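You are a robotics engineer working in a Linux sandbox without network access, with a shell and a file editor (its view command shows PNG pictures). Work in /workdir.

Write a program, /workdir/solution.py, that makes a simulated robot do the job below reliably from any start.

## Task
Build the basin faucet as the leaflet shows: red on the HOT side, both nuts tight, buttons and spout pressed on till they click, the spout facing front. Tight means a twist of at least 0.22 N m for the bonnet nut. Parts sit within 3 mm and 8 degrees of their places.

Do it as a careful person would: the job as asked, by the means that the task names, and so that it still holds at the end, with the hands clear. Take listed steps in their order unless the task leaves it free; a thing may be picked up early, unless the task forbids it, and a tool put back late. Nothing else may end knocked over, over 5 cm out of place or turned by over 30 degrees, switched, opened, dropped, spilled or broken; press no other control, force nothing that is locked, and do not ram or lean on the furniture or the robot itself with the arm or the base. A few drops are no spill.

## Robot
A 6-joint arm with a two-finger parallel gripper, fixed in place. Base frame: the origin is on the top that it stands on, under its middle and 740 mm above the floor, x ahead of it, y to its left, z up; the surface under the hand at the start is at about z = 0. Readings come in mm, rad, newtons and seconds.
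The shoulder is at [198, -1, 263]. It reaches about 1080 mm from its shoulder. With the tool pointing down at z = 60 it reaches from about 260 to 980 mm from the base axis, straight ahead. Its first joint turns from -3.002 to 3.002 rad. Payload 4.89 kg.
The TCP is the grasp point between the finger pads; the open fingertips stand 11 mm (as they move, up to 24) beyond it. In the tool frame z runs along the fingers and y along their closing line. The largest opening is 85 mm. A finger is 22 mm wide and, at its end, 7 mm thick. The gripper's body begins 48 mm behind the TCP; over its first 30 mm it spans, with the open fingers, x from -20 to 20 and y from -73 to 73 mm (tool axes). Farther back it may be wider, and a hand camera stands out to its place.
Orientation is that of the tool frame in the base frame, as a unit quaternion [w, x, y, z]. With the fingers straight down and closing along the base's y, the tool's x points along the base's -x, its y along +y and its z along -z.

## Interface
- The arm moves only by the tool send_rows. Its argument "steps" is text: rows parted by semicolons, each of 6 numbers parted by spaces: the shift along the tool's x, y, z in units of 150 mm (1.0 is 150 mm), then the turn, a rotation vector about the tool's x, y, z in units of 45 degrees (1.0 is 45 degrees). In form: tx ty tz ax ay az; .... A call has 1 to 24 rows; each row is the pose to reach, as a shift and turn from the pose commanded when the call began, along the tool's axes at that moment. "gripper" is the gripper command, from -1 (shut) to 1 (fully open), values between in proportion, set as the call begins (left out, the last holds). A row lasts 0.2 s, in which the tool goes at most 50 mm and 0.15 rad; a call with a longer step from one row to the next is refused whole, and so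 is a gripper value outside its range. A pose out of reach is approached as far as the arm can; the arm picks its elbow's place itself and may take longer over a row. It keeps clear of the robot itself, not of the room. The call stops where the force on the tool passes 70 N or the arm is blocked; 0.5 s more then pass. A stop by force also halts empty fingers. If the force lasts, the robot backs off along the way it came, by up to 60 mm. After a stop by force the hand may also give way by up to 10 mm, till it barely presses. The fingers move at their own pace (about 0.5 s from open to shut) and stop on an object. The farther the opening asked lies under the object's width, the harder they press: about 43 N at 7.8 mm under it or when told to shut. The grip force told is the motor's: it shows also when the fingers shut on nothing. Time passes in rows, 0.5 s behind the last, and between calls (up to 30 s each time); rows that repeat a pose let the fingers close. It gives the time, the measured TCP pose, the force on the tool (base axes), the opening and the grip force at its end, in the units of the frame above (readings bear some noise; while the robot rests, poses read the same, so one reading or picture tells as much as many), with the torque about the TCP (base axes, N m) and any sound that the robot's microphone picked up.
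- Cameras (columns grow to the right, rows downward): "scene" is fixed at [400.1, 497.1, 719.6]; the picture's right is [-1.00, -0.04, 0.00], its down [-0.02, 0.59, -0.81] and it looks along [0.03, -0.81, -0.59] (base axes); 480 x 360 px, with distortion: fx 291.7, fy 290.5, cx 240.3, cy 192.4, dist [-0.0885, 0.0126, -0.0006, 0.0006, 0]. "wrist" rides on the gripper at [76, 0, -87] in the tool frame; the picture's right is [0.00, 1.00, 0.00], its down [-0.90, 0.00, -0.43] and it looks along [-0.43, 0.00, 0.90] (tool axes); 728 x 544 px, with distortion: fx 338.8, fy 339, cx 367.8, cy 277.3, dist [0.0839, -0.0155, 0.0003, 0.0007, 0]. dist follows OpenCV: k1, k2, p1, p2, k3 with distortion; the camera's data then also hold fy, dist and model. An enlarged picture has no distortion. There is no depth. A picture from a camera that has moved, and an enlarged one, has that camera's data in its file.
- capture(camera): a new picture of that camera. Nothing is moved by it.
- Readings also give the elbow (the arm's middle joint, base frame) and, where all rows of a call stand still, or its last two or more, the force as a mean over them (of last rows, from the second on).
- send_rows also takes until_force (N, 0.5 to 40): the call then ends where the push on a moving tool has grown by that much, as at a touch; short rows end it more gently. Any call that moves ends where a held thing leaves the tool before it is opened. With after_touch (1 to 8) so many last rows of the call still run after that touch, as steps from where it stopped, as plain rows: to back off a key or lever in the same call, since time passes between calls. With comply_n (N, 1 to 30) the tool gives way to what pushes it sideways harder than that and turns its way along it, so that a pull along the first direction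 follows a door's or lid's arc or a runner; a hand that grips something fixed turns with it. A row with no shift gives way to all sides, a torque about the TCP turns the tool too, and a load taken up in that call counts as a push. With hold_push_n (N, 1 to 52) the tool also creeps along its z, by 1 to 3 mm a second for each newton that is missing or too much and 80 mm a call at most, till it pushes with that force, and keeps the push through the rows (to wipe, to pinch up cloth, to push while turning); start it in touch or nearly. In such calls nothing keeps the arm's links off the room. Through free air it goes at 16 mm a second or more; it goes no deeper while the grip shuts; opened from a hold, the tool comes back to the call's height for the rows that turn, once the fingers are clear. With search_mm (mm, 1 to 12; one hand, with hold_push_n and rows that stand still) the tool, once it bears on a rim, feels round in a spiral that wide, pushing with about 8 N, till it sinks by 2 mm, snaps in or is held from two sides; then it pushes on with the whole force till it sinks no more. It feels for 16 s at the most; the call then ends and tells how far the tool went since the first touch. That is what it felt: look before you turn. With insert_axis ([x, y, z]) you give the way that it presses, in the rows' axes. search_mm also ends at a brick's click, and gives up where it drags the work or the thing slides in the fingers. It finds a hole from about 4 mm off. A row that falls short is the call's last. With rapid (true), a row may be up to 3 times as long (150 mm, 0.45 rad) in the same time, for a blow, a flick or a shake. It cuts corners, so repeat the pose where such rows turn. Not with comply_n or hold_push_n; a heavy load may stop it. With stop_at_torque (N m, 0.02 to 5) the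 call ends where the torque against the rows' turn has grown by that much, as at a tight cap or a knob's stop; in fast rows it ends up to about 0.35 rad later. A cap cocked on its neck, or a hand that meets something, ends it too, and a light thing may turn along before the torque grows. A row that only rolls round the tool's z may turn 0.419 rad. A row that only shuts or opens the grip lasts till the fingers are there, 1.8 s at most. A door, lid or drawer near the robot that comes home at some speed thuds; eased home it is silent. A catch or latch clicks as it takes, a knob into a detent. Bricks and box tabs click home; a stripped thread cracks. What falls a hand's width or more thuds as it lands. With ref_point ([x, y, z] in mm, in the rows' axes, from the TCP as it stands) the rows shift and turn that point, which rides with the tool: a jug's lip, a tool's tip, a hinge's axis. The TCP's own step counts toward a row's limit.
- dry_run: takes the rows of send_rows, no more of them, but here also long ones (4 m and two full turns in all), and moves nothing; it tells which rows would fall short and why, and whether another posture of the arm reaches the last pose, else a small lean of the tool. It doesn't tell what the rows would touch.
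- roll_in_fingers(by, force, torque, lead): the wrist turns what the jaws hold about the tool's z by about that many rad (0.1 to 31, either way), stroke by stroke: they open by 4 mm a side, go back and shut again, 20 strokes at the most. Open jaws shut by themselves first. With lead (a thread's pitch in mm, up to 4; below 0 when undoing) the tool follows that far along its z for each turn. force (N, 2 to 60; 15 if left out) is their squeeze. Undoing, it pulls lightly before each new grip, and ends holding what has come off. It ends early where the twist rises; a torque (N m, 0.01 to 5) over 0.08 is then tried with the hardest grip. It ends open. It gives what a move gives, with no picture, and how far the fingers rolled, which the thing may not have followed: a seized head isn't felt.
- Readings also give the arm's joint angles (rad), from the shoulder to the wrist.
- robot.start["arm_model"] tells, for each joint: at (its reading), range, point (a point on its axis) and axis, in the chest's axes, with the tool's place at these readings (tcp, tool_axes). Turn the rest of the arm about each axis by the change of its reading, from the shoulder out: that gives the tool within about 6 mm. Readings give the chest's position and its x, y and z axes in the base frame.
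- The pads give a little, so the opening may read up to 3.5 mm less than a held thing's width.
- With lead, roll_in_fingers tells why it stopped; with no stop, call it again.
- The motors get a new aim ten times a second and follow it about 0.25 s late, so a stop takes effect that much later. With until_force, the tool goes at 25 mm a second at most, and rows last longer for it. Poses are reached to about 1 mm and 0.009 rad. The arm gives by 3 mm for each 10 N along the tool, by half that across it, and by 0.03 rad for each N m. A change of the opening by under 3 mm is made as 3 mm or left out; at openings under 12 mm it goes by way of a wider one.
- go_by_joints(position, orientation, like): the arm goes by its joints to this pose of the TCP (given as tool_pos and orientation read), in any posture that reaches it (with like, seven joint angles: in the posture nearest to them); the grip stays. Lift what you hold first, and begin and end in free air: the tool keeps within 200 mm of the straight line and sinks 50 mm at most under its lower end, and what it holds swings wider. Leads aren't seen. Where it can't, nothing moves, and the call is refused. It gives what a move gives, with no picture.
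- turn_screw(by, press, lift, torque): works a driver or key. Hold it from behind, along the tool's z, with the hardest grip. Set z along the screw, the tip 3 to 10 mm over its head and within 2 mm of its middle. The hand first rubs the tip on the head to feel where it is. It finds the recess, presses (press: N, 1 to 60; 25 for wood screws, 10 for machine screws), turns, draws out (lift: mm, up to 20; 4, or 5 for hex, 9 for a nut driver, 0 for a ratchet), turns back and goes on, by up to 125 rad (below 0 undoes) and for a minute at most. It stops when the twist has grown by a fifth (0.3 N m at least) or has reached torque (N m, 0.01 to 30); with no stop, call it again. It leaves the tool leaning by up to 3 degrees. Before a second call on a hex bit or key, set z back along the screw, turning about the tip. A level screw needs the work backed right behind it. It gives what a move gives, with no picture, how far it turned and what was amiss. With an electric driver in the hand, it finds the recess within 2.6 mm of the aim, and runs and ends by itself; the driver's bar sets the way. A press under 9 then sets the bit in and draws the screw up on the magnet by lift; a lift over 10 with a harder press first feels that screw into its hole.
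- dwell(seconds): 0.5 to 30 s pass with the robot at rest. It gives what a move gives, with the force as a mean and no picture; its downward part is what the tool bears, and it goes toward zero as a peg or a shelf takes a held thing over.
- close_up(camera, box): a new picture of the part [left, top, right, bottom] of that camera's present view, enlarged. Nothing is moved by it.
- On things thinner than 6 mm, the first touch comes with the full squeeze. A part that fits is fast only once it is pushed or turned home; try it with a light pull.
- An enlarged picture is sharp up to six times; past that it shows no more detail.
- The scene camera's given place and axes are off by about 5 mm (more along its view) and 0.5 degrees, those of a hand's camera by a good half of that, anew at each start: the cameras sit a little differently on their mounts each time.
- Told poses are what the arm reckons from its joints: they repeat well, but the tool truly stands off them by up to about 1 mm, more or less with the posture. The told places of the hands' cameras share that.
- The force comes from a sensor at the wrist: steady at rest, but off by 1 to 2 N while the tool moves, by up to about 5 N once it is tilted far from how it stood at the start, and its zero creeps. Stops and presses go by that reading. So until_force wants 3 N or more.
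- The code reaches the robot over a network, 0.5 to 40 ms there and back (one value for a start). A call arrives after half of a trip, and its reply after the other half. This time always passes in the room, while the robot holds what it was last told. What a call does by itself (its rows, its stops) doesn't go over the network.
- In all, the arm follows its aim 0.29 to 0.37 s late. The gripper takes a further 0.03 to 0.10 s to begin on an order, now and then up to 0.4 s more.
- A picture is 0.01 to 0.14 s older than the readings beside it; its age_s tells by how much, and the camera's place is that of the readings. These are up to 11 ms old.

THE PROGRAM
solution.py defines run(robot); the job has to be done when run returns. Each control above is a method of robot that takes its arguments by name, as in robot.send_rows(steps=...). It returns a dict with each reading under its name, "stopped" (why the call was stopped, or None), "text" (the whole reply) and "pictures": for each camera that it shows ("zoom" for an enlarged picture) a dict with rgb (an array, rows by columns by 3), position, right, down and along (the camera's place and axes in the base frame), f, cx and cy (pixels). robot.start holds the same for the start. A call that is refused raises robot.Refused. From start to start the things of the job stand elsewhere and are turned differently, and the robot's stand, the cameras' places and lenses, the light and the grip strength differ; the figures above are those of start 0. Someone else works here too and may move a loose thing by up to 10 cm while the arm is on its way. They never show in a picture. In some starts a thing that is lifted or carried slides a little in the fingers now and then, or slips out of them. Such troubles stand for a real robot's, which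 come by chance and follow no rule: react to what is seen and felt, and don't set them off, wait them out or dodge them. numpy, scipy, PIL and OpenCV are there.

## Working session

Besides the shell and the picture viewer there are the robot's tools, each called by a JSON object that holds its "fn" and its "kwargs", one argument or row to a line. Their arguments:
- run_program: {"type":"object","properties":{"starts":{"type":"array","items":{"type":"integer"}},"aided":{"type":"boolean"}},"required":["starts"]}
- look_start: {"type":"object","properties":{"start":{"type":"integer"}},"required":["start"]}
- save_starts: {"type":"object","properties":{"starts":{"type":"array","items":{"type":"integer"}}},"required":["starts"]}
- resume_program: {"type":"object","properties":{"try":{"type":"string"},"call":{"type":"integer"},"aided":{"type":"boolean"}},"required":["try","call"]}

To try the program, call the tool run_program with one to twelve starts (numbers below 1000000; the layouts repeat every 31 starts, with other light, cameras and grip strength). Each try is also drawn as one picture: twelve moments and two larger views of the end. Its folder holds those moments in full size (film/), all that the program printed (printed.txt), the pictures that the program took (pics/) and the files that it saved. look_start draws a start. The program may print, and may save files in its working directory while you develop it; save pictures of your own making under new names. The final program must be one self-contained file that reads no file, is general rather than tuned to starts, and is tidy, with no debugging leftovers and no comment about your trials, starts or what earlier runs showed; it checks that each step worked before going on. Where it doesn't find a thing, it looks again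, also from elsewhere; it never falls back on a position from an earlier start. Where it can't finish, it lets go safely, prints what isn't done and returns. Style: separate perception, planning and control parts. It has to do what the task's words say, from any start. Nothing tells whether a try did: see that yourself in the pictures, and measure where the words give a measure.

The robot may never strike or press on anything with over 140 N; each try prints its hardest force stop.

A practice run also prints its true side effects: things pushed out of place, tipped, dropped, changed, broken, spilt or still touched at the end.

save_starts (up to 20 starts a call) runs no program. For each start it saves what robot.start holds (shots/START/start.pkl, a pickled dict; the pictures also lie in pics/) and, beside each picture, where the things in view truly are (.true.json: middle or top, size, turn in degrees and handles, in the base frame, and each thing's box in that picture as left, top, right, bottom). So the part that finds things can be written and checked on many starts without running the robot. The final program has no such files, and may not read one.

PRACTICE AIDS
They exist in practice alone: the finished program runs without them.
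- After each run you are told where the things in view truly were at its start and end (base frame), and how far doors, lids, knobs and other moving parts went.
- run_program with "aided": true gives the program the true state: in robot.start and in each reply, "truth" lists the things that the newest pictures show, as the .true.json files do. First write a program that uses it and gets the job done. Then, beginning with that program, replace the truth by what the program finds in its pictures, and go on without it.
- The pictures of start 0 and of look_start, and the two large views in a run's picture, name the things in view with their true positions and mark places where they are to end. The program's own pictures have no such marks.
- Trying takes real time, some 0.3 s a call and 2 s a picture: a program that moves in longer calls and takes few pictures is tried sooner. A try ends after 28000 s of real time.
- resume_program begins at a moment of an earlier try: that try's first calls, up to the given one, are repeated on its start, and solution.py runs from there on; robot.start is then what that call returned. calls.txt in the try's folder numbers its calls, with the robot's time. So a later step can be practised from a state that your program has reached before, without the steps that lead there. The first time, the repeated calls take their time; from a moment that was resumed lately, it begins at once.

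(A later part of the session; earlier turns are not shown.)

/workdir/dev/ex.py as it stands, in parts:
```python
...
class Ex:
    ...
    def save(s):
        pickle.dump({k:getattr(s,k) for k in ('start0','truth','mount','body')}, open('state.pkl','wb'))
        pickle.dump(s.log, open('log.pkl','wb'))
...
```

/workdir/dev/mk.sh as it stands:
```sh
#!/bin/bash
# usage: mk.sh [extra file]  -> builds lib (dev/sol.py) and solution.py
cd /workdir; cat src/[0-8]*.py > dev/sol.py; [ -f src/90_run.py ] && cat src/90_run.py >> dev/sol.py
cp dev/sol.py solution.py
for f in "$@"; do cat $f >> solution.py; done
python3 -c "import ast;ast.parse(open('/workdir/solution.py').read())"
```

```bash
cd /workdir; cat src/50_kinematics.py src/55_planning.py
```

```text
# =====================================================================================================================
# Planning: what the arm can reach
# =====================================================================================================================

LEAST_SPAN, LEAST_RADIUS, POST_DISTANCE = 160.0, 230.0, 114.0  # nearer than these, the arm meets the robot itself


class Kinematics:
    """Closed-form inverse kinematics of the arm in its elbow-up posture."""

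    def __init__(self, start):
        model = start["arm_model"]
        points = np.array(model["point"]) + start["chest position"]
        side = np.array(model["axis"][1])
        outward = -np.array(model["axis"][5])
        in_plane = points - np.outer(points @ side, side)
        self.shoulder = points[0]
        self.upper_arm = np.linalg.norm(in_plane[3] - in_plane[1])
        self.forearm = np.linalg.norm(in_plane[4] - in_plane[3])
        self.aside = (points[6] - points[0]) @ side
        self.wrist = (points[6] - points[5]) @ outward
        self.tool = np.linalg.norm(np.array(model["tcp"]) + start["chest position"] - points[5] - self.wrist * outward)
        self.most_roll = model["range"][6][1] - 0.08

    def _axes(self, position, z_axis):
        """The wrist's middle, the arm's heading, its sideways axis and the axis of its fifth joint."""
        middle = position - self.tool * z_axis
        out = middle - self.shoulder
        bearing = heading(out) - np.arcsin(min(1.0, self.aside / max(np.hypot(*out[:2]), 1.0)))
        side = level(bearing + np.pi / 2)
        return middle, level(bearing), side, unit(np.cross(z_axis, side))

    def roll(self, tool):
        """The last joint's angle at this pose."""
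        fifth = self._axes(tool[:3, 3], tool[:3, 2])[3]
        return float(np.arctan2(fifth @ tool[:3, 1], -fifth @ tool[:3, 0]))

    def pose(self, position, z_axis, roll):
        position, z_axis = np.asarray(position, float), unit(z_axis)
        return frame(-self._axes(position, z_axis)[3], z_axis, position) @ rigid(turn=roll * Z)

    def links(self, tool):
        """The corners of the arm's centre line from the shoulder to the hand, and the span from shoulder to wrist."""
        middle, ahead, side, fifth = self._axes(tool[:3, 3], tool[:3, 2])
        joint = middle - self.wrist * fifth
        out, up = (joint - self.shoulder) @ ahead, joint[2] - self.shoulder[2]
        span = np.hypot(out, up)
        cosine = (span ** 2 + self.upper_arm ** 2 - self.forearm ** 2) / (2 * span * self.upper_arm)
        lean = np.arctan2(out, up) - np.arccos(np.clip(cosine, -1, 1))
        elbow, aside = self.shoulder + self.upper_arm * (np.sin(lean) * ahead + np.cos(lean) * Z), self.aside * side
        return np.array([self.shoulder + aside, elbow + aside, elbow, joint - aside, joint, middle,
                         carry(tool, -170 * Z)]), span

    def spare(self, tool):
        """How much farther the arm could fold up, stretch out, and go towards the post."""
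        corners, span = self.links(tool)
        line = np.linspace(corners[:-1], corners[1:], 7).reshape(-1, 3)
        from_post = np.linalg.norm(np.vstack([line, carry(tool, [0 * Z, CAMERA_AT])])[:, :2] - POST_AT, axis=1)
        return (min(span - LEAST_SPAN, np.hypot(*(corners[5] - self.shoulder)[:2]) - LEAST_RADIUS),
                self.upper_arm + self.forearm - 10 - span,
                min(from_post[:-2].min() - POST_DISTANCE, from_post[-2:].min() - POST_RADIUS - 30,
                    corners[5, 0] - POST_AT[0]))

    def reaches(self, tool):
        side = self._axes(tool[:3, 3], tool[:3, 2])[2]
        return min(self.spare(tool)) > 0 and abs(side @ tool[:3, 2]) < 0.93 and abs(self.roll(tool)) < self.most_roll

    def within_reach(self, tool):
        """A pose near this one that the arm reaches."""
        for _ in range(150):
            spares, out = self.spare(tool), unit((tool[:3, 3] - self.shoulder) * [1, 1, 0])
            if min(spares) > 0:
                break
            forward = np.copysign(1, out[1]) * np.cross(out, Z)
            tool = shifted(tool, 5 * (out, -out, forward)[np.argmin(spares)])
        roll = np.clip(self.roll(tool), 0.01 - self.most_roll, self.most_roll - 0.01)
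        return self.pose(tool[:3, 3], tool[:3, 2], roll)

    def sweep(self, start, end, step=40.0, turn=0.12):
        """Poses from start to end that go round the arm's own column and keep the last joint in its range."""
        first, last = ((pose[:3, 3] - self.shoulder) for pose in (start, end))
        swing = wrap(heading(last) - heading(first))
        rolls = self.roll(start), self.roll(end)
        between = []
        for share in np.linspace(0, 1, 31)[1:-1]:
            radius = (1 - share) * np.hypot(*first[:2]) + share * np.hypot(*last[:2])
            height = (1 - share) * first[2] + share * last[2]
            between.append(self.within_reach(self.pose(
                self.shoulder + radius * level(heading(first) + share * swing) + height * Z,
                (1 - share) * start[:3, 2] + share * end[:3, 2], (1 - share) * rolls[0] + share * rolls[1])))
        return paced([start, *between, end], step, turn)


def paced(poses, step, turn):
    """Evenly spaced poses along a way, without its first one, each at most one step and one turn from the last."""
    strides = [max(np.linalg.norm(b[:3, 3] - a[:3, 3]) / step, np.linalg.norm(turn_of(inverse(a) @ b)) / turn, 1e-9)
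               for a, b in zip(poses, poses[1:])]
    run = np.r_[0, np.cumsum(strides)]
    stops = np.interp(np.linspace(0, run[-1], int(np.ceil(run[-1])) + 1)[1:], run, np.arange(len(poses)))
    legs = np.minimum(stops.astype(int), len(poses) - 2)
    return [blend(poses[leg], poses[leg + 1], stop - leg) for leg, stop in zip(legs, stops)]


def pointing_down(position, facing):
    """The tool pose with the fingers straight down and the hand camera looking along this heading."""
    return frame(-level(facing), -Z, position)


# =====================================================================================================================
# Planning: keeping clear of things
# =====================================================================================================================

FINGER_ROOM, HAND_ROOM, LINK_ROOM, LINK_RADIUS = 8.0, 20.0, 40.0, 62.0
SAG = 22.0  # room for a load that slides down in the fingers
CARRY_HEIGHT = 60.0  # above the low parts, wherever they may have been moved to
TOO_CROWDED = 50.0


class Space:
    """Tells how near the hand, its load and the arm's last links come to the obstacles and the table."""

    def __init__(self, points, kinematics):
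        self.points, self.kinematics = points, kinematics
        self.tree, self.nearby = KDTree(points), {}

    def points_near(self, point):
        cell = tuple((point / 40).round() * 40)
        if cell not in self.nearby:
            self.nearby[cell] = self.points[np.linalg.norm(self.points - cell, axis=1) < 230]
        return self.nearby[cell]

    def room(self, tool, opening, load=None):
        """For each piece, its distance from the nearest thing as a share of the distance that it should keep."""
        boxes = hand_boxes(opening)
        wanted = np.where(np.arange(len(boxes)) < FINGER_BOXES, FINGER_ROOM, HAND_ROOM)
        if load is not None:
            hull = np.vstack([load.hull, load.hull - SAG * tool[2, :3]])
            boxes, wanted = np.concatenate([boxes, [[hull.min(0), hull.max(0)]]]), np.r_[wanted, FINGER_ROOM]
        x, y, z = carry(inverse(tool), self.points_near(carry(tool, -30 * Z))).T.copy()
        apart = []
        for (low, high), far in zip(boxes, 1.5 * wanted):
            near = np.flatnonzero((z > low[2] - far) & (z < high[2] + far) & (y > low[1] - far) & (y < high[1] + far))
            local = np.array([x[near], y[near], z[near]])
            outside = np.maximum(low[:, None] - local, local - high[:, None])
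            distances = np.linalg.norm(np.maximum(outside, 0), axis=0) + np.minimum(outside.max(0), 0)
            apart.append(distances.min(initial=far))
        lowest = tool[2, 3] + (boxes * tool[2, :3]).min(1).sum(1)
        corners = self.kinematics.links(tool)[0]
        along = np.linspace(corners[1:-1], corners[2:], 6).reshape(-1, 3)
        arm = min(self.tree.query(along, distance_upper_bound=130)[0].min(), along[:, 2].min()) - LINK_RADIUS
        return np.r_[np.minimum(apart, lowest) / wanted, arm / LINK_ROOM]

    def crowding(self, tools, opening):
        """A cost that is nil in the open and TOO_CROWDED or more where the hand touches or the arm can't reach."""
        if not all(self.kinematics.reaches(tool) for tool in tools):
            return np.inf
        room = np.min([self.room(tool, opening) for tool in tools], 0)
        return float((np.clip(1 - room, 0, None) ** 2).sum() + TOO_CROWDED * (room.min() < 0.1))

    def hidden(self, part, eye):
        """The share of a part that other things hide from the eye."""
        points = part.hull[::max(1, len(part.hull) // 40)]
        off_sight = np.linalg.norm(np.cross(self.points - eye, unit(part.middle - eye)), axis=1)
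        others = self.points[off_sight < part.shape.radius + 5]
        along = (others - eye) @ unit(points - eye).T
        aside = ((others - eye) ** 2).sum(1)[:, None] - along ** 2
        before = (along > 0) & (along < np.linalg.norm(points - eye, axis=1) - 8)
        return float(((aside < 3.5 ** 2) & before).any(0).mean())

    def route(self, start, end, opening, load=None):
        """Poses from start to end: up, across at the lowest height that keeps well clear, and down."""
        kinematics, options = self.kinematics, []
        if gap(start, end) < 12 and np.linalg.norm(turn_of(inverse(start) @ end)) < 0.12:
            return paced([start, end], 35, 0.12)
        for height in max(start[2, 3], end[2, 3]) + np.arange(0, 351, 25):
            first, last = (kinematics.within_reach(shifted(pose, (height - pose[2, 3]) * Z)) for pose in (start, end))
            across = [first] + kinematics.sweep(first, last, 20, 0.15)
            room = min(self.room(tool, opening, load).min() for tool in across)
            options.append((room - height / 1e3, [start] + across + [end]))
            if room > 1.2:
                break
        start, *across, end = max(options, key=lambda option: option[0])[1]
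        if load is not None:
            across = self.kept_low(across, opening, load)
        legs = [start, across[0]], across, [across[-1], end]
        return [pose for leg in legs for pose in paced(leg, 40 if load is None else 30, 0.13)]

    def kept_low(self, tools, opening, load):
        """A level way, lowered wherever that is clear, so that the load isn't carried higher than it has to be."""
        def deepest(tool):
            def clear(dip):
                lowered = shifted(tool, -dip * Z)
                return self.kinematics.reaches(lowered) and self.room(lowered, opening, load).min() > 1.2

            most = carry(tool, load.hull)[:, 2].min() - CARRY_HEIGHT
            return max(takewhile(clear, np.linspace(0, max(most, 0), 8)), default=0)

        dips, places = [*map(deepest, tools[:-1]), 0], [tool[:2, 3] for tool in tools]
        return [shifted(tool, -dip * Z) for tool, dip in zip(tools, (dips + 1.5 * cdist(places, places)).min(1))]


# =====================================================================================================================
# Planning: where the parts belong and how they are taken and set down
# =====================================================================================================================

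TILTS = np.radians([0, 12, 24, 36, 45, 54, 72, 90, 108, 126, 135, 144, 162, 180])
FITTING_TILTS = TILTS[:3]
TILT_COST = 8.0
DRAG = 32.0  # how far the fingertips draw a hemmed-in part
EASY_REACH = 900.0
STEEP = 0.55  # the least downward share of the tool's axis
# The leans in which parts are set down, the best first. A handle that is let go of on its edge tips onto its foot.
RESTING_LEANS = {"spout": (np.pi / 2, 0), "rod": (np.pi / 2, 0), "handle": (0, 1.15, 1.33, np.pi)}


@dataclass(frozen=True)
class Seat:
    """A part's place in the body's frame and how it gets there."""
    name: str
    kind: str
    at: tuple
    spins: tuple = ANY_SPIN  # the turns that it may have there
    hover: float = 145.0  # the height that it is lowered from
    mouth: float = 5.0  # how far above its rest it catches when it misses the way in
    rest: float = 0.0  # how far above its place the fingers let go of it

    def poses(self, body, rise=0.0):
        return [body @ rigid(self.at + rise * Z, spin * Z) for spin in self.spins]

    def stances(self, body):
        """The ways in which the part may stand there."""
        spins = np.radians(np.arange(0, 90, 6)) if self.spins is QUARTERS else [0.0]
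        return [self.poses(body)[0] @ rigid(turn=spin * Z) for spin in spins]


def on_both_sides(kind, height, **details):
    sides = (("HOT", kind.format("red"), BOSS_X["red"]), ("COLD", kind.format("blue"), BOSS_X["blue"]))
    return [Seat(f"{name} on the {side} side", name, (x, 0, height), **details) for side, name, x in sides]


LEAFLET_STEPS = (
    *on_both_sides("{} cartridge", 38, hover=98, mouth=26),
    *on_both_sides("nut", 57, rest=THREAD_LENGTH),
    *on_both_sides("cover", 50),
    *on_both_sides("handle", 84, spins=QUARTERS, mouth=28),
    *on_both_sides("{} button", 102, rest=1.5),
    Seat("spout seal", "seal", (*SPIGOT_AT, 50), rest=17),
    Seat("spout", "spout", (*SPIGOT_AT, 59), spins=(FRONT,), mouth=19),
    Seat("lift rod", "rod", (*GUIDE_AT, 28), mouth=27),
)


@dataclass(frozen=True)
class Band:
    """Where the pads can take a part: the spot between them, the width there, and how far the tips reach past it."""
    spot: tuple
    width: float
    depth: float
    spins: tuple = ANY_SPIN
    drawback: float = 0.0
    most_tilt: float = np.pi / 2  # from the part's axis, either way up


CARTRIDGE_BANDS = (Band((0, 0, 38), 17, 7), Band((0, 0, 62), 8, 9, drawback=3), Band((0, 0, 15), 18, 6, drawback=3))
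BANDS = {
    "red cartridge": CARTRIDGE_BANDS,
    "blue cartridge": CARTRIDGE_BANDS,
    "nut": (Band((0, 0, 7), 36, 5),),
    "cover": (Band((0, 0, 13), 45, 9),),
    "handle": (Band((0, 0, 9.5), 37, 6.5, tuple(np.add(QUARTERS, np.pi / 4)), most_tilt=0.25),
               Band((0, 0, 9.5), 57, 6.5, QUARTERS, 3)),
    "red button": (Band((0, 0, 7), 18, 4),),
    "blue button": (Band((0, 0, 7), 18, 4),),
    "seal": (Band((0, 0, 5), 25, 2.8),),
    "spout": (Band((3, 0, 100), 16, 6.5, (0.0,)), Band((3, 0, 100), 16, 6.5, (np.pi,), 2),
              *(Band((0, 0, z), 16, 6, drawback=4) for z in (54, 66, 80))),
    "rod": (Band((0, 0, 109), 13, 14), *(Band((0, 0, z), 4, 5, drawback=4) for z in (80, 55))),
}


@dataclass
class Grasp:
    """A part as it sits in the tool's frame, its width there, whether it can be fitted from this grasp, the opening
    with which the hand comes for it, and the opening that the fingers closed to."""
    load: Part
    width: float
    cost: float
    can_fit: bool
    opening: float = MOST_OPENING
    closed_to: float = 0.0

    def tool_for(self, pose):
        return pose @ inverse(self.load.pose)


@dataclass
class Placing:
    """Where a held part is to go, and the opening that lets go of it there."""
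    pose: np.ndarray
    cost: float
    opening: float
    on_seat: bool = True


def width_between_pads(load, tip):
    x, y, z = load.hull.T
    return 2 * np.abs(y[(np.abs(x) < 11) & (np.abs(y) < 40) & (z < tip) & (z > tip - 37)]).max(initial=0)


def grasps_of(part, tilt):
    """The grasps that lean so far from the part's axis, with level fingertips that stay above the ground."""
    ground = part.hull[:, 2].min()
    for band in (band for band in BANDS[part.kind] if min(tilt, np.pi - tilt) <= band.most_tilt):
        tip = fingertip(band.width)
        for spin, lean, aside in product(band.spins, {tilt, -tilt}, (0, 6, -6) if tilt else (0,)):
            pose = rigid(band.spot, spin * Z) @ rigid(turn=lean * Y) @ UPSIDE_DOWN
            rise_x, rise_y, rise_z, height = (part.pose @ pose)[2]
            if rise_z < -STEEP and abs(rise_y) < 0.2:
                spare = height - ground - 1.8 + aside * rise_x - 11 * abs(rise_x) - (band.width / 2 + 7) * abs(rise_y)
                depth = min(band.depth, spare / -rise_z)
                load = Part(part.kind, inverse(pose @ rigid((aside, 0, depth - tip))))
                if depth > 1 and abs(width_between_pads(load, tip) - band.width) < 2.5:
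                    cost = band.drawback + TILT_COST * tilt + 2 * (1 - depth / band.depth) + abs(aside) / 12
                    can_fit = part.kind in RACKED or tilt in FITTING_TILTS and not band.drawback
                    yield Grasp(load, band.width, cost, can_fit)


def leaning_hands(reach, half_width=0.0, tilts=FITTING_TILTS):
    """The tool's poses, straight down and leaning, each with its cost. At the origin is a point so far along the tool,
    and in a leaning hand so far towards its lower side."""
    return [(2 * TILT_COST * tilt, rigid(turn=lean * Y) @ UPSIDE_DOWN @ rigid((np.sign(lean) * half_width, 0, -reach)))
            for tilt in tilts for lean in {tilt, -tilt}]


def standoff(tool, part):
    """The tool drawn back along its axis till the fingertips are well clear of the part and of any overhang."""
    room = 25 + 1.3 * depth_under_plate(part)
    return tool @ rigid((0, 0, min(0.0, carry(inverse(tool), part.hull)[:, 2].min() - fingertip(10) - room)))


class Planner:
    """Chooses grasps and places among the things on the bench."""

    def __init__(self, bench, kinematics, tool, without=None):
        self.bench, self.kinematics, self.roll = bench, kinematics, kinematics.roll(tool)
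        self.space = Space(bench.obstacles(without), kinematics)

    def awkwardness(self, tool, opening):
        return self.space.crowding([tool], opening) + 0.1 * abs(self.kinematics.roll(tool) - self.roll)

    def access(self, tool, part, width):
        """The cost of bringing the open hand round a part or away from it, and the best opening for that."""
        outer = standoff(tool, part)
        way = [blend(tool, outer, share) for share in (0, 0.33, 0.67, 1)]
        own, options = Space(part.hull, self.kinematics), []
        for margin in (9, 6, 4, 2.5):
            opening = width + 2 * margin
            if all(own.room(pose, opening).min() > 0.1 for pose in way):
                options.append((self.space.crowding(way, opening) + 2 * (1 - margin / 9) ** 2, opening))
        cost, opening = min(options, default=(np.inf, 0))
        if cost < TOO_CROWDED:
            lift = self.above(outer) + ([] if depth_under_plate(part) else self.above(tool))
            cost += self.space.crowding(lift, opening)
        return cost, opening

    def above(self, tool):
        return [self.kinematics.within_reach(shifted(tool, height * Z)) for height in (30, 60, 100, 150)]

    def best_of(self, grasp, targets):
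        tools = [(grasp.tool_for(target), target) for target in targets]
        options = [(self.awkwardness(tool, grasp.width), tool, target) for tool, target in tools if tool[2, 2] < -STEEP]
        placings = []
        for cost, tool, target in sorted(options, key=lambda option: option[0])[:6]:
            if cost < TOO_CROWDED:
                more, opening = self.access(tool, Part(grasp.load.kind, target), grasp.width)
                placings.append(Placing(target, cost + more, opening))
        return min((placing for placing in placings if placing.cost < TOO_CROWDED), key=by_cost, default=None)

    def free_spot(self, near):
        """An open place on the table, if possible near by, which the hand reaches with ease."""
        spots = carry(self.bench.body, lattice(np.arange(-400, 401, 40), np.arange(-240, 161, 40), [0]))
        free = np.minimum(cdist(spots[:, :2], self.space.points[::3, :2]).min(1), 130)
        out = np.linalg.norm((spots - self.kinematics.shoulder)[:, :2], axis=1)
        spare = np.array([min(self.kinematics.spare(self.kinematics.pose(spot + 60 * Z, -Z, 0))) for spot in spots])
        unhandy = np.maximum(np.abs(out - 540) - 110, 0) + 2 * np.maximum(110 - spare, 0)
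        return spots[np.argmax(4 * free - np.linalg.norm(spots - near, axis=1) - 5 * unhandy)]

    def on_table(self, grasp, near):
        """Where a held part can be set down to be taken anew, as nearly upright as the grasp allows. It isn't laid
        with its top towards the robot, since the hand couldn't come for it from there."""
        spot, load = self.free_spot(near), grasp.load
        outward = unit((spot - self.kinematics.shoulder) * [1, 1, 0])
        tips = carry(inverse(load.pose), np.vstack([box_corners(box) for box in hand_boxes(grasp.width)[:2]]))
        closing = unit(load.pose[1, :3] * [1, 1, 0])
        for lean in RESTING_LEANS.get(load.kind, (0, np.pi / 2, np.pi)):
            targets = []
            for way in {lean, -lean}:
                pose = rigid(turn=way * closing)
                lift = max(-carry(pose, load.shape.hull)[:, 2].min(), 1.8 - carry(pose, tips)[:, 2].min())
                targets += [rigid(spot + lift * Z, spin * Z) @ pose for spin in ANY_SPIN]
            placing = self.best_of(grasp, [target for target in targets if target[:3, 2] @ outward > -0.2])
            if placing is not None:
                return replace(placing, cost=placing.cost + 10 + 10 * lean, on_seat=False)
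        return None

    def placing(self, grasp, seat, near):
        """Where a held part goes next: onto its seat if the grasp allows, else onto the table."""
        on_seat = self.best_of(grasp, seat.poses(self.bench.body, seat.rest)) if grasp.can_fit else None
        return on_seat or self.on_table(grasp, near)

    def viewpoints(self, part, clearance):
        """Poses from which the hand camera sees a part from different sides, with the tool so high over its top."""
        point, height = part.middle, part.hull[:, 2].max() + clearance - part.middle[2]
        options = []
        for roll in (self.roll, *np.arange(-2.8, 2.81, 0.4)):
            tool = self.kinematics.within_reach(self.kinematics.pose(point + height * Z, -Z, roll))
            eye = carry(tool, CAMERA_AT)
            aslant = angle_between(point - eye, carry(tool, 70 * Z) - eye)
            unclear = self.space.hidden(part, eye) + max(0, aslant - 0.4)
            options.append((self.awkwardness(tool, 60) + 5 * unclear, tool))
        chosen = []
        for cost, tool in sorted(options, key=lambda option: option[0]):
            new_side = all(angle_between(tool[:3, 0], other[:3, 0]) > 0.9 for other in chosen)
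            if not chosen or cost < TOO_CROWDED and new_side:
                chosen.append(tool)
        return chosen

    def fingertips_at(self, point, opening, tilts=FITTING_TILTS):
        """The poses from which the lowest part of the fingertips can push down on a point, the handiest first."""
        tools = [(cost, rigid(point, spin * Z) @ hand)
                 for cost, hand in leaning_hands(fingertip(opening), 10.5, tilts) for spin in ANY_SPIN]
        options = [(cost + self.awkwardness(tool, opening), tool) for cost, tool in tools
                   if self.kinematics.reaches(shifted(tool, -15 * Z))]
        if not options:
            raise Setback("the place is out of reach")
        return [tool for _, tool in sorted(options, key=lambda option: option[0])]

    def drag(self, part):
        """A pose with the shut fingertips on top of a part, and a level way from there that leads into the open."""
        points, hull, shoulder = self.space.points, part.hull, self.kinematics.shoulder
        others = KDTree(points[points[:, 2] < 200, :2])

        def freedom(way):
            too_far = max(0.0, np.linalg.norm((part.middle + DRAG * way - shoulder)[:2]) - EASY_REACH)
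            return sum(others.query((hull + reach * way)[:, :2])[0].min() for reach in (5, 15, 30, 45)) - too_far

        top = hull[hull[:, 2] > hull[:, 2].max() - 1].mean(0)
        tools = self.fingertips_at(top, 0, TILTS[:6])[:30]
        for way, tool in product(sorted(map(level, ANY_SPIN), key=freedom, reverse=True)[:8], tools):
            stroke = [shifted(tool, reach * way) for reach in np.linspace(-3, DRAG - 3, 3)]
            if (self.space.crowding(stroke, 0) < TOO_CROWDED
                    and all(self.space.crowding(self.above(end), 0) < TOO_CROWDED for end in stroke[::2])):
                return stroke[0], way
        raise Setback(f"there is no room to get at the {part.kind}")

    def ways_to_take(self, part, tilt):
        options = [replace(grasp, cost=grasp.cost + self.awkwardness(grasp.tool_for(part.pose), grasp.width + 8))
                   for grasp in grasps_of(part, tilt)]
        usable = []
        for grasp in sorted((grasp for grasp in options if grasp.cost < 2 * TOO_CROWDED), key=by_cost)[:10]:
            tool = grasp.tool_for(part.pose)
            cost, opening = self.access(tool, part, grasp.width)
            cost += 3 * self.space.hidden(part, carry(standoff(tool, part), CAMERA_AT))
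            if cost < TOO_CROWDED:
                usable.append(replace(grasp, cost=grasp.cost + cost, opening=opening))
        return sorted(usable, key=by_cost)

    def grasps(self, part, seat):
        """The grasps by which a part can be brought to its seat, or else to the table; the best first."""
        plans = []
        for tilt in TILTS:
            if any(plan.cost < TILT_COST * tilt + 5 for plan in plans):
                break
            for grasp in self.ways_to_take(part, tilt)[:3]:
                placing = self.placing(grasp, seat, part.middle)
                if placing is not None:
                    plans.append(replace(grasp, cost=grasp.cost + placing.cost))
        return sorted(plans, key=by_cost)

    def stroke(self, point, reach, opening):
        """The pose from which the hand can swing farthest and most freely clockwise round the vertical through a
        point that lies so far along it, and the angle of that swing."""
        angles, options = np.linspace(0, 2 * np.pi, 63, endpoint=False), []
        for cost, hand in leaning_hands(reach):
            tools = [rigid(point, -angle * Z) @ hand for angle in angles]
            crowding = [self.space.crowding([shifted(tool, -THREAD_LENGTH * Z)], opening) for tool in tools]
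            costs = cost + np.tile(crowding, 2)
            options += [(costs[first:first + steps + 1].max() - 4 * angles[steps], tools[first], angles[steps])
                        for steps in range(5, 26) for first in range(len(angles))]
        cost, tool, angle = min(options, key=lambda option: option[0])
        if cost > TOO_CROWDED / 2:
            raise Setback("there is no room to swing the hand")
        return tool, angle


def by_cost(option):
    return option.cost
```

```bash
cd /workdir; dev/mk.sh; md5sum solution.py; wc -l solution.py; grep -nE "truth|open\(|pickle|import " solution.py; ls runs/059_start150
```

```text
c5eefb1b25fedd34cb8ef6f1826e191c  solution.py
2568 solution.py
2:from dataclasses import dataclass, replace
3:from functools import cache, cached_property, partial
4:from itertools import product, takewhile
6:import cv2
7:import numpy as np
8:from scipy.optimize import minimize
9:from scipy.spatial import KDTree
10:from scipy.spatial.distance import cdist
11:from scipy.spatial.transform import Rotation
calls.txt
film
film.png
log.pkl
pics
printed.txt
solution.py
trace.txt
```

{"fn": "run_program", "kwargs": {
  "starts": [200,201,202,203,204,205,206,207,208,209,210,211]
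}}

```text
start 200: the program ran to its end; ended at 721 s after 435 calls; force stops 0; side effects: none; picture: runs/060_start200/film.png
truly, at the start (base frame, mm): valve cartridge middle [795.0, -262.0, 37.0], turned -176.0 degrees; trim cover middle [386.0, -145.0, 17.0], turned 83.0 degrees; cross handle middle [244.0, -321.0, 9.0], turned 153.0 degrees; valve cartridge middle [959.0, -219.0, 37.0], turned 70.0 degrees; trim cover middle [421.0, -382.0, 17.0], turned 59.0 degrees; cross handle middle [31.0, -301.0, 9.0], turned -100.0 degrees; spout seal middle [705.0, -281.0, 5.0], turned 151.0 degrees; lift rod middle [581.0, -352.0, 63.0], turned -176.0 degrees; bonnet nut middle [644.0, -96.0, 7.0], turned 143.0 degrees; index button middle [201.0, -433.0, 8.0], turned 162.0 degrees; bonnet nut middle [758.0, -177.0, 7.0], turned -178.0 degrees; index button middle [276.0, -436.0, 8.0], turned -56.0 degrees; swan spout middle [530.0, -397.0, 98.0], turned 4.0 degrees
truly, at the end (base frame, mm): trim cover middle [397.0, -260.0, 67.0], turned 54.0 degrees; cross handle middle [502.0, -260.0, 93.0], turned 180.0 degrees; trim cover middle [502.0, -260.0, 67.0], turned 74.0 degrees; cross handle middle [398.0, -260.0, 93.0], turned 0.0 degrees; lift rod middle [452.0, -278.0, 87.0], turned 135.0 degrees; index button middle [502.0, -260.0, 110.0], turned -154.0 degrees; index button middle [398.0, -260.0, 110.0], turned -27.0 degrees; swan spout middle [450.0, -215.0, 137.0], turned -180.0 degrees; valve rack middle [607.0, -350.0, 22.0], turned -176.0 degrees; leaflet middle [531.0, -581.0, 133.0], turned 176.0 degrees
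The faucet is built.

start 201: the program ran to its end; ended at 712 s after 415 calls; force stops 0; side effects: none; picture: runs/060_start201/film.png
truly, at the start (base frame, mm): valve cartridge middle [913.0, -272.0, 37.0], turned -147.0 degrees; trim cover middle [44.0, -303.0, 17.0], turned -130.0 degrees; cross handle middle [297.0, -337.0, 9.0], turned 98.0 degrees; valve cartridge middle [563.0, -397.0, 37.0], turned -13.0 degrees; trim cover middle [212.0, -180.0, 17.0], turned -151.0 degrees; cross handle middle [454.0, -385.0, 9.0], turned -136.0 degrees; spout seal middle [679.0, -196.0, 5.0], turned -33.0 degrees; lift rod middle [724.0, -360.0, 63.0], turned -177.0 degrees; bonnet nut middle [521.0, -132.0, 7.0], turned 29.0 degrees; index button middle [182.0, -302.0, 8.0], turned -131.0 degrees; bonnet nut middle [700.0, -116.0, 7.0], turned -176.0 degrees; index button middle [267.0, -404.0, 8.0], turned 60.0 degrees; swan spout middle [673.0, -404.0, 98.0], turned 3.0 degrees; valve rack middle [751.0, -358.0, 22.0], turned -177.0 degrees; leaflet middle [382.0, -575.0, 133.0], turned 179.0 degrees
truly, at the end (base frame, mm): trim cover middle [502.0, -260.0, 67.0], turned -85.0 degrees; cross handle middle [502.0, -260.0, 93.0], turned 90.0 degrees; trim cover middle [398.0, -260.0, 67.0], turned -121.0 degrees; cross handle middle [398.0, -260.0, 93.0], turned -90.0 degrees; lift rod middle [451.0, -277.0, 87.0], turned 135.0 degrees; index button middle [502.0, -260.0, 110.0], turned -86.0 degrees; index button middle [398.0, -260.0, 110.0], turned 74.0 degrees; swan spout middle [450.0, -215.0, 137.0], turned -180.0 degrees; leaflet middle [382.0, -575.0, 133.0], turned 179.0 degrees
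The faucet is built.

start 202: the program ran to its end; ended at 754 s after 456 calls; force stops 0; side effects: none; picture: runs/060_start202/film.png
truly, at the start (base frame, mm): valve cartridge middle [23.0, 838.0, 37.0], turned 56.0 degrees; trim cover middle [264.0, 298.0, 17.0], turned -107.0 degrees; cross handle middle [380.0, 516.0, 9.0], turned -30.0 degrees; valve cartridge middle [194.0, 672.0, 14.0], turned -100.0 degrees; trim cover middle [147.0, 481.0, 17.0], turned -14.0 degrees; cross handle middle [268.0, 378.0, 9.0], turned -1.0 degrees; spout seal middle [352.0, 677.0, 5.0], turned -108.0 degrees; lift rod middle [346.0, 863.0, 63.0], turned -96.0 degrees; bonnet nut middle [175.0, 764.0, 7.0], turned 74.0 degrees; index button middle [449.0, 197.0, 8.0], turned -66.0 degrees; bonnet nut middle [161.0, 827.0, 7.0], turned -104.0 degrees; index button middle [366.0, 343.0, 8.0], turned 118.0 degrees; swan spout middle [382.0, 805.0, 98.0], turned 84.0 degrees
truly, at the end (base frame, mm): trim cover middle [261.0, 499.0, 67.0], turned -76.0 degrees; cross handle middle [261.0, 498.0, 93.0], turned 0.0 degrees; trim cover middle [260.0, 602.0, 67.0], turned -29.0 degrees; cross handle middle [260.0, 602.0, 93.0], turned 0.0 degrees; spout seal middle [254.0, 550.0, 55.0], turned -31.0 degrees; lift rod middle [278.0, 552.0, 87.0], turned -135.0 degrees; index button middle [260.0, 602.0, 110.0], turned -21.0 degrees; index button middle [260.0, 498.0, 110.0], turned 147.0 degrees; swan spout middle [215.0, 550.0, 137.0], turned -90.0 degrees; leaflet middle [572.0, 514.0, 133.0], turned -102.0 degrees
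The faucet is built.

start 203: the program ran to its end; ended at 785 s after 506 calls; force stops 0; side effects: none; picture: runs/060_start203/film.png
truly, at the start (base frame, mm): valve cartridge middle [838.0, -48.0, 37.0], turned 151.0 degrees; trim cover middle [616.0, -140.0, 17.0], turned -38.0 degrees; cross handle middle [377.0, -263.0, 9.0], turned 84.0 degrees; valve cartridge middle [584.0, -356.0, 37.0], turned 52.0 degrees; trim cover middle [326.0, -345.0, 17.0], turned -73.0 degrees; cross handle middle [254.0, -478.0, 9.0], turned -11.0 degrees; spout seal middle [896.0, -157.0, 5.0], turned -165.0 degrees; lift rod middle [792.0, -365.0, 63.0], turned 157.0 degrees; bonnet nut middle [708.0, -106.0, 7.0], turned 163.0 degrees; index button middle [297.0, -414.0, 8.0], turned 174.0 degrees; bonnet nut middle [804.0, -218.0, 7.0], turned -153.0 degrees; index button middle [434.0, -407.0, 8.0], turned -177.0 degrees; swan spout middle [726.0, -382.0, 98.0], turned -23.0 degrees
truly, at the end (base frame, mm): trim cover middle [602.0, -260.0, 67.0], turned -55.0 degrees; cross handle middle [602.0, -260.0, 93.0], turned 90.0 degrees; trim cover middle [498.0, -260.0, 67.0], turned -73.0 degrees; cross handle middle [498.0, -260.0, 93.0], turned 0.0 degrees; spout seal middle [550.0, -254.0, 55.0], turned 77.0 degrees; lift rod middle [552.0, -278.0, 87.0], turned 104.0 degrees; index button middle [602.0, -259.0, 110.0], turned -140.0 degrees; index button middle [498.0, -260.0, 110.0], turned -162.0 degrees; swan spout middle [550.0, -215.0, 137.0], turned 180.0 degrees; leaflet middle [623.0, -579.0, 133.0], turned -179.0 degrees
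The faucet is built.

start 204: the program ran to its end; ended at 804 s after 475 calls; force stops 0; side effects: none; picture: runs/060_start204/film.png
truly, at the start (base frame, mm): valve cartridge middle [430.0, 258.0, 37.0], turned -122.0 degrees; trim cover middle [939.0, -321.0, 17.0], turned 97.0 degrees; cross handle middle [480.0, -286.0, 9.0], turned -107.0 degrees; valve cartridge middle [391.0, -208.0, 37.0], turned 10.0 degrees; trim cover middle [591.0, -474.0, 17.0], turned -16.0 degrees; cross handle middle [632.0, -111.0, 9.0], turned 128.0 degrees; spout seal middle [429.0, -175.0, 5.0], turned 125.0 degrees; lift rod middle [374.0, 56.0, 63.0], turned -60.0 degrees; bonnet nut middle [384.0, -95.0, 7.0], turned -12.0 degrees; index button middle [839.0, -380.0, 8.0], turned -68.0 degrees; bonnet nut middle [328.0, -58.0, 7.0], turned -67.0 degrees; index button middle [715.0, -221.0, 8.0], turned -146.0 degrees; swan spout middle [437.0, 30.0, 98.0], turned 120.0 degrees; valve rack middle [360.0, 78.0, 22.0], turned -60.0 degrees; leaflet middle [776.0, 23.0, 133.0], turned -38.0 degrees
truly, at the end (base frame, mm): trim cover middle [536.0, -168.0, 67.0], turned 82.0 degrees; cross handle middle [536.0, -169.0, 93.0], turned -135.0 degrees; trim cover middle [610.0, -242.0, 67.0], turned 0.0 degrees; cross handle middle [610.0, -242.0, 93.0], turned 135.0 degrees; spout seal middle [568.0, -209.0, 55.0], turned -147.0 degrees; lift rod middle [585.0, -191.0, 87.0], turned -31.0 degrees; index button middle [536.0, -169.0, 110.0], turned -69.0 degrees; index button middle [610.0, -242.0, 110.0], turned -145.0 degrees; swan spout middle [541.0, -236.0, 137.0], turned -46.0 degrees; leaflet middle [776.0, 23.0, 133.0], turned -38.0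 degrees
cover on the COLD side: the cover is no longer where it was
The faucet is built.

start 205: the program ran to its end; ended at 730 s after 418 calls; force stops 0; side effects: none; picture: runs/060_start205/film.png
truly, at the start (base frame, mm): valve cartridge middle [538.0, -409.0, 37.0], turned 109.0 degrees; trim cover middle [132.0, -292.0, 17.0], turned 145.0 degrees; cross handle middle [102.0, -386.0, 9.0], turned 52.0 degrees; valve cartridge middle [766.0, -450.0, 37.0], turned -45.0 degrees; trim cover middle [266.0, -263.0, 17.0], turned -156.0 degrees; cross handle middle [338.0, -393.0, 9.0], turned -121.0 degrees; spout seal middle [670.0, -205.0, 5.0], turned -67.0 degrees; lift rod middle [747.0, -328.0, 63.0], turned -179.0 degrees; bonnet nut middle [612.0, -109.0, 7.0], turned -36.0 degrees; index button middle [178.0, -451.0, 8.0], turned 145.0 degrees; bonnet nut middle [683.0, -141.0, 7.0], turned 110.0 degrees; index button middle [236.0, -456.0, 8.0], turned 154.0 degrees; swan spout middle [694.0, -370.0, 98.0], turned 1.0 degrees; leaflet middle [493.0, -588.0, 133.0], turned 176.0 degrees
truly, at the end (base frame, mm): trim cover middle [502.0, -261.0, 67.0], turned -154.0 degrees; cross handle middle [502.0, -261.0, 93.0], turned 89.0 degrees; trim cover middle [398.0, -261.0, 67.0], turned -125.0 degrees; cross handle middle [398.0, -260.0, 93.0], turned -90.0 degrees; spout seal middle [450.0, -254.0, 55.0], turned -64.0 degrees; lift rod middle [452.0, -279.0, 87.0], turned 135.0 degrees; index button middle [502.0, -260.0, 110.0], turned -170.0 degrees; index button middle [398.0, -260.0, 110.0], turned 169.0 degrees; swan spout middle [450.0, -215.0, 137.0], turned 180.0 degrees; leaflet middle [493.0, -588.0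, 133.0], turned 176.0 degrees
The faucet is built.

start 206: the program ran to its end; ended at 720 s after 433 calls; force stops 0; side effects: none; picture: runs/060_start206/film.png
truly, at the start (base frame, mm): valve cartridge middle [797.0, -430.0, 37.0], turned -38.0 degrees; trim cover middle [138.0, -414.0, 17.0], turned -145.0 degrees; cross handle middle [226.0, -319.0, 9.0], turned -65.0 degrees; valve cartridge middle [474.0, -429.0, 37.0], turned -64.0 degrees; trim cover middle [273.0, -195.0, 17.0], turned -178.0 degrees; cross handle middle [118.0, -304.0, 9.0], turned 104.0 degrees; spout seal middle [791.0, -195.0, 5.0], turned 10.0 degrees; lift rod middle [707.0, -338.0, 63.0], turned -162.0 degrees; bonnet nut middle [638.0, -221.0, 7.0], turned -153.0 degrees; index button middle [288.0, -427.0, 8.0], turned 16.0 degrees; bonnet nut middle [711.0, -126.0, 7.0], turned 172.0 degrees; index button middle [393.0, -370.0, 8.0], turned 3.0 degrees; swan spout middle [669.0, -394.0, 98.0], turned 18.0 degrees
truly, at the end (base frame, mm): trim cover middle [501.0, -260.0, 67.0], turned -102.0 degrees; cross handle middle [502.0, -260.0, 93.0], turned -90.0 degrees; trim cover middle [398.0, -259.0, 67.0], turned 166.0 degrees; cross handle middle [398.0, -260.0, 93.0], turned -179.0 degrees; lift rod middle [452.0, -278.0, 87.0], turned 121.0 degrees; index button middle [502.0, -260.0, 110.0], turned 47.0 degrees; index button middle [398.0, -260.0, 110.0], turned 33.0 degrees; swan spout middle [450.0, -215.0, 137.0], turned -180.0 degrees; leaflet middle [450.0, -588.0, 133.0], turned 180.0 degrees
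The faucet is built.

start 207: the program ran to its end; ended at 809 s after 476 calls; force stops 0; side effects: none; picture: runs/060_start207/film.png
truly, at the start (base frame, mm): valve cartridge middle [926.0, -188.0, 37.0], turned -147.0 degrees; trim cover middle [400.0, -330.0, 17.0], turned -3.0 degrees; cross handle middle [456.0, -415.0, 9.0], turned 35.0 degrees; valve cartridge middle [570.0, -349.0, 37.0], turned 111.0 degrees; trim cover middle [279.0, -200.0, 17.0], turned -77.0 degrees; cross handle middle [277.0, -527.0, 9.0], turned 98.0 degrees; spout seal middle [619.0, -117.0, 5.0], turned 110.0 degrees; lift rod middle [867.0, -388.0, 63.0], turned 142.0 degrees; bonnet nut middle [682.0, -321.0, 7.0], turned 150.0 degrees; index button middle [307.0, -353.0, 8.0], turned -75.0 degrees; bonnet nut middle [775.0, -165.0, 7.0], turned -171.0 degrees; index button middle [308.0, -267.0, 8.0], turned 31.0 degrees; swan spout middle [799.0, -388.0, 98.0], turned -39.0 degrees
truly, at the end (base frame, mm): trim cover middle [602.0, -261.0, 67.0], turned 13.0 degrees; cross handle middle [602.0, -260.0, 93.0], turned 1.0 degrees; trim cover middle [498.0, -261.0, 67.0], turned -46.0 degrees; cross handle middle [498.0, -260.0, 93.0], turned -180.0 degrees; spout seal middle [550.0, -254.0, 55.0], turned 87.0 degrees; lift rod middle [548.0, -278.0, 87.0], turned 106.0 degrees; index button middle [602.0, -260.0, 110.0], turned -15.0 degrees; index button middle [498.0, -260.0, 110.0], turned 46.0 degrees; swan spout middle [550.0, -215.0, 137.0], turned -180.0 degrees; leaflet middle [546.0, -592.0, 133.0], turned 177.0 degrees
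nut on the COLD side: the nut is no longer where it was
The faucet is built.

start 208: the program ran to its end; ended at 698 s after 415 calls; force stops 0; side effects: none; picture: runs/060_start208/film.png
truly, at the start (base frame, mm): valve cartridge middle [687.0, -149.0, 37.0], turned 157.0 degrees; trim cover middle [609.0, -130.0, 17.0], turned -130.0 degrees; cross handle middle [603.0, -437.0, 9.0], turned 87.0 degrees; valve cartridge middle [817.0, -210.0, 37.0], turned -33.0 degrees; trim cover middle [422.0, -394.0, 17.0], turned 53.0 degrees; cross handle middle [456.0, -151.0, 9.0], turned -128.0 degrees; spout seal middle [836.0, -124.0, 5.0], turned 71.0 degrees; lift rod middle [786.0, -364.0, 63.0], turned 176.0 degrees; bonnet nut middle [711.0, -209.0, 7.0], turned 172.0 degrees; index button middle [244.0, -300.0, 8.0], turned 28.0 degrees; bonnet nut middle [719.0, -82.0, 7.0], turned -174.0 degrees; index button middle [561.0, -376.0, 8.0], turned -69.0 degrees; swan spout middle [729.0, -402.0, 98.0], turned -4.0 degrees
truly, at the end (base frame, mm): trim cover middle [602.0, -261.0, 67.0], turned -130.0 degrees; cross handle middle [602.0, -260.0, 93.0], turned 90.0 degrees; trim cover middle [498.0, -261.0, 67.0], turned 68.0 degrees; cross handle middle [498.0, -260.0, 93.0], turned -180.0 degrees; spout seal middle [550.0, -254.0, 55.0], turned 61.0 degrees; lift rod middle [548.0, -278.0, 87.0], turned -45.0 degrees; index button middle [602.0, -260.0, 110.0], turned 73.0 degrees; index button middle [498.0, -260.0, 110.0], turned -68.0 degrees; swan spout middle [550.0, -215.0, 137.0], turned -180.0 degrees; leaflet middle [573.0, -611.0, 133.0], turned 179.0 degrees
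The faucet is built.

start 209: the program ran to its end; ended at 721 s after 431 calls; force stops 0; side effects: none; picture: runs/060_start209/film.png
truly, at the start (base frame, mm): valve cartridge middle [767.0, -400.0, 37.0], turned 55.0 degrees; trim cover middle [314.0, -353.0, 17.0], turned 170.0 degrees; cross handle middle [439.0, -407.0, 9.0], turned -44.0 degrees; valve cartridge middle [794.0, -141.0, 37.0], turned 77.0 degrees; trim cover middle [444.0, -159.0, 17.0], turned 41.0 degrees; cross handle middle [177.0, -239.0, 9.0], turned -134.0 degrees; spout seal middle [910.0, -354.0, 5.0], turned -97.0 degrees; lift rod middle [594.0, -359.0, 63.0], turned -151.0 degrees; bonnet nut middle [525.0, -73.0, 7.0], turned 72.0 degrees; bonnet nut middle [751.0, -209.0, 7.0], turned -155.0 degrees; swan spout middle [567.0, -421.0, 98.0], turned 28.0 degrees; valve rack middle [617.0, -346.0, 22.0], turned -151.0 degrees; leaflet middle [436.0, -595.0, 133.0], turned 178.0 degrees
truly, at the end (base frame, mm): trim cover middle [399.0, -260.0, 67.0], turned -175.0 degrees; cross handle middle [398.0, -260.0, 93.0], turned 0.0 degrees; trim cover middle [502.0, -261.0, 67.0], turned 11.0 degrees; cross handle middle [502.0, -260.0, 93.0], turned -91.0 degrees; lift rod middle [452.0, -278.0, 87.0], turned 166.0 degrees; index button middle [502.0, -260.0, 110.0], turned -4.0 degrees; index button middle [398.0, -260.0, 110.0], turned -128.0 degrees; swan spout middle [450.0, -215.0, 137.0], turned -180.0 degrees; valve rack middle [617.0, -346.0, 22.0], turned -152.0 degrees; leaflet middle [436.0, -595.0, 133.0], turned 178.0 degrees
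cover on the HOT side: the cover is no longer where it was
The faucet is built.

start 210: the program ran to its end; ended at 710 s after 426 calls; force stops 0; side effects: none; picture: runs/060_start210/film.png
truly, at the start (base frame, mm): valve cartridge middle [703.0, -191.0, 37.0], turned 159.0 degrees; trim cover middle [522.0, -102.0, 17.0], turned -109.0 degrees; cross handle middle [553.0, -399.0, 9.0], turned -57.0 degrees; valve cartridge middle [621.0, -420.0, 37.0], turned 85.0 degrees; trim cover middle [211.0, -335.0, 17.0], turned -112.0 degrees; cross handle middle [320.0, -274.0, 9.0], turned 55.0 degrees; spout seal middle [677.0, -329.0, 5.0], turned 54.0 degrees; lift rod middle [852.0, -317.0, 63.0], turned -161.0 degrees; bonnet nut middle [727.0, -88.0, 7.0], turned -180.0 degrees; index button middle [285.0, -488.0, 8.0], turned 163.0 degrees; bonnet nut middle [801.0, -106.0, 7.0], turned -162.0 degrees; index button middle [461.0, -400.0, 8.0], turned 161.0 degrees; swan spout middle [815.0, -374.0, 98.0], turned 19.0 degrees
truly, at the end (base frame, mm): trim cover middle [602.0, -260.0, 67.0], turned -153.0 degrees; cross handle middle [498.0, -260.0, 93.0], turned 0.0 degrees; trim cover middle [498.0, -260.0, 67.0], turned -95.0 degrees; cross handle middle [602.0, -260.0, 93.0], turned 90.0 degrees; spout seal middle [550.0, -254.0, 55.0], turned 34.0 degrees; lift rod middle [548.0, -278.0, 87.0], turned -45.0 degrees; index button middle [602.0, -260.0, 110.0], turned -153.0 degrees; index button middle [498.0, -260.0, 110.0], turned 175.0 degrees; swan spout middle [550.0, -215.0, 137.0], turned 180.0 degrees; leaflet middle [635.0, -576.0, 133.0], turned -177.0 degrees
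cover on the HOT side: the arm stopped on its way (stopped in row 4: the held thing left the tool; the commanded pose is now the measured one)
The faucet is built.

start 211: the program ran to its end; ended at 867 s after 466 calls; force stops 0; side effects: none; picture: runs/060_start211/film.png
truly, at the start (base frame, mm): valve cartridge middle [500.0, 179.0, 37.0], turned -123.0 degrees; trim cover middle [305.0, 166.0, 17.0], turned 98.0 degrees; cross handle middle [256.0, -165.0, 9.0], turned -177.0 degrees; valve cartridge middle [669.0, 32.0, 37.0], turned 109.0 degrees; trim cover middle [301.0, -273.0, 17.0], turned -172.0 degrees; cross handle middle [415.0, -74.0, 9.0], turned 127.0 degrees; spout seal middle [699.0, 82.0, 5.0], turned -129.0 degrees; lift rod middle [591.0, 157.0, 63.0], turned -139.0 degrees; bonnet nut middle [337.0, 283.0, 7.0], turned 54.0 degrees; index button middle [240.0, -301.0, 8.0], turned -110.0 degrees; bonnet nut middle [489.0, 255.0, 7.0], turned -70.0 degrees; index button middle [369.0, -174.0, 8.0], turned 59.0 degrees; swan spout middle [579.0, 90.0, 98.0], turned 41.0 degrees; leaflet middle [569.0, -221.0, 133.0], turned -132.0 degrees
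truly, at the end (base frame, mm): trim cover middle [362.0, 65.0, 67.0], turned 97.0 degrees; cross handle middle [362.0, 65.0, 93.0], turned -135.0 degrees; trim cover middle [289.0, -9.0, 67.0], turned 143.0 degrees; cross handle middle [288.0, -8.0, 93.0], turned 135.0 degrees; spout seal middle [321.0, 33.0, 55.0], turned -131.0 degrees; lift rod middle [337.0, 14.0, 87.0], turned 178.0 degrees; index button middle [362.0, 65.0, 110.0], turned -35.0 degrees; index button middle [288.0, -8.0, 110.0], turned 60.0 degrees; swan spout middle [293.0, 60.0, 137.0], turned -135.0 degrees; leaflet middle [569.0, -221.0, 133.0], turned -132.0 degrees
nut on the COLD side: the nut is no longer where it was
The faucet is built.
```

```bash
cd /workdir; ls runs/060_start200/film; ls runs/060_start200/pics | tail -5; cat runs/060_start200/printed.txt; tail -3 runs/060_start200/calls.txt | cut -c1-200; python3 -c "
from PIL import Image
print(Image.open('runs/060_start200/film.png').size)"
```

```text
00_0s.png
01_25s.png
02_79s.png
03_110s.png
04_137s.png
05_171s.png
06_242s.png
07_301s.png
08_373s.png
09_469s.png
10_648s.png
11_721s.png
476_zoom.png
478_zoom.json
478_zoom.png
480_zoom.json
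480_zoom.png
The faucet is built.
433 716.8 s close_up
434 719.2 s send_rows
435 721.0 s send_rows
(1280, 1000)
```

View /workdir/runs/060_start210/film.png

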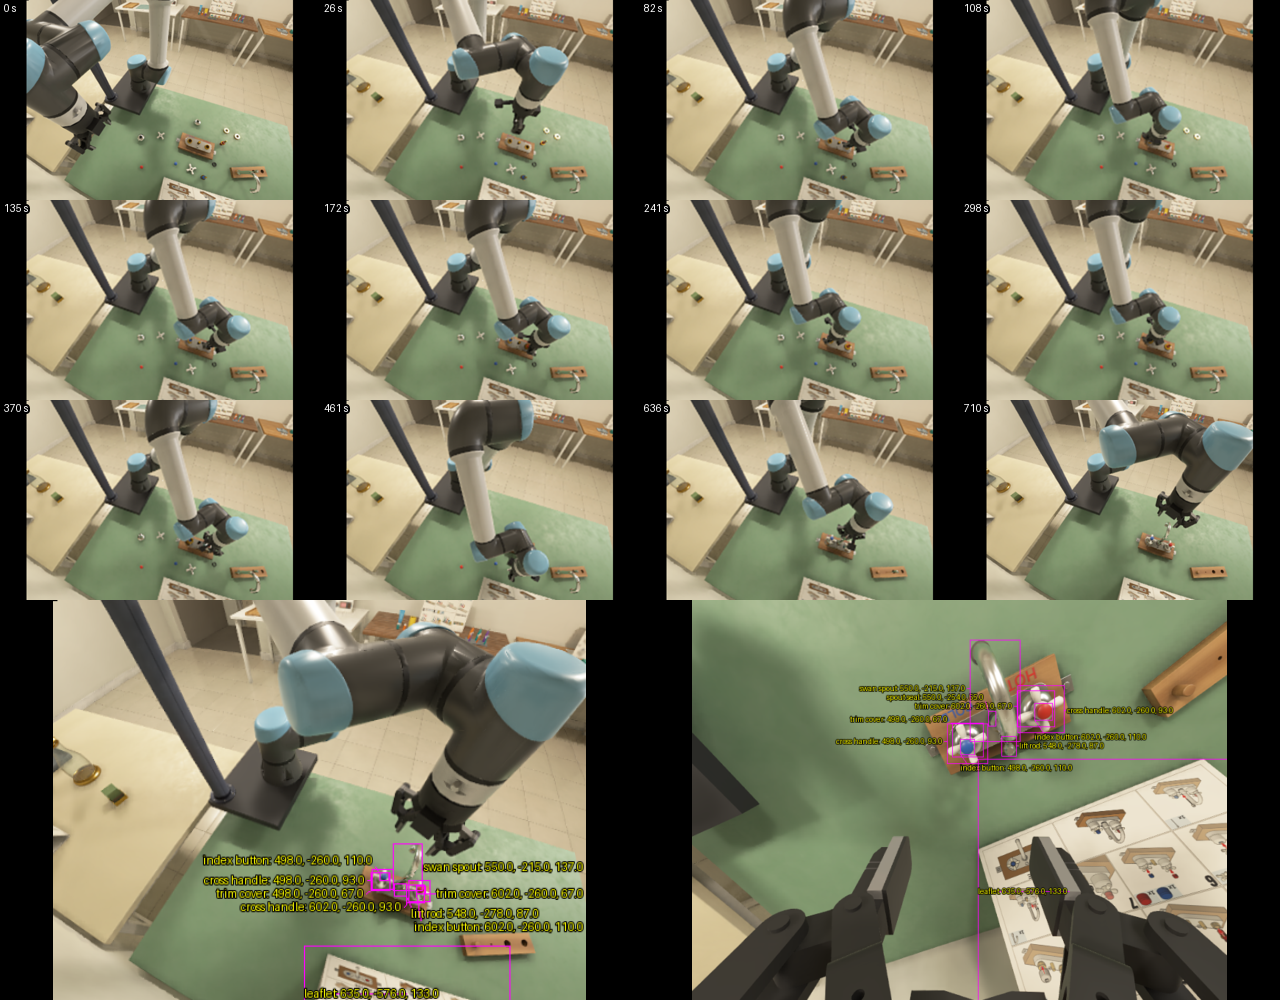

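```bash
cd /workdir; cat > dev/ends.py <<'EOF'
import sys,glob,numpy as np
from PIL import Image,ImageDraw
fs=sorted(glob.glob(f'runs/{sys.argv[1]}_start*/film.png'))
W,H=400,300
M=Image.new('RGB',(4*W,H*((len(fs)+3)//4)))
for i,f in enumerate(fs):
    im=Image.open(f).convert('RGB').crop((692,600,1228,1000)).resize((W,H),Image.LANCZOS)
    ImageDraw.Draw(im).text((4,4),f.split('/')[1],fill='white')
    M.paste(im,(i%4*W,i//4*H))
M.save('v/ends.png')
EOF
python3 dev/ends.py 060
```

```text
(no output)
```

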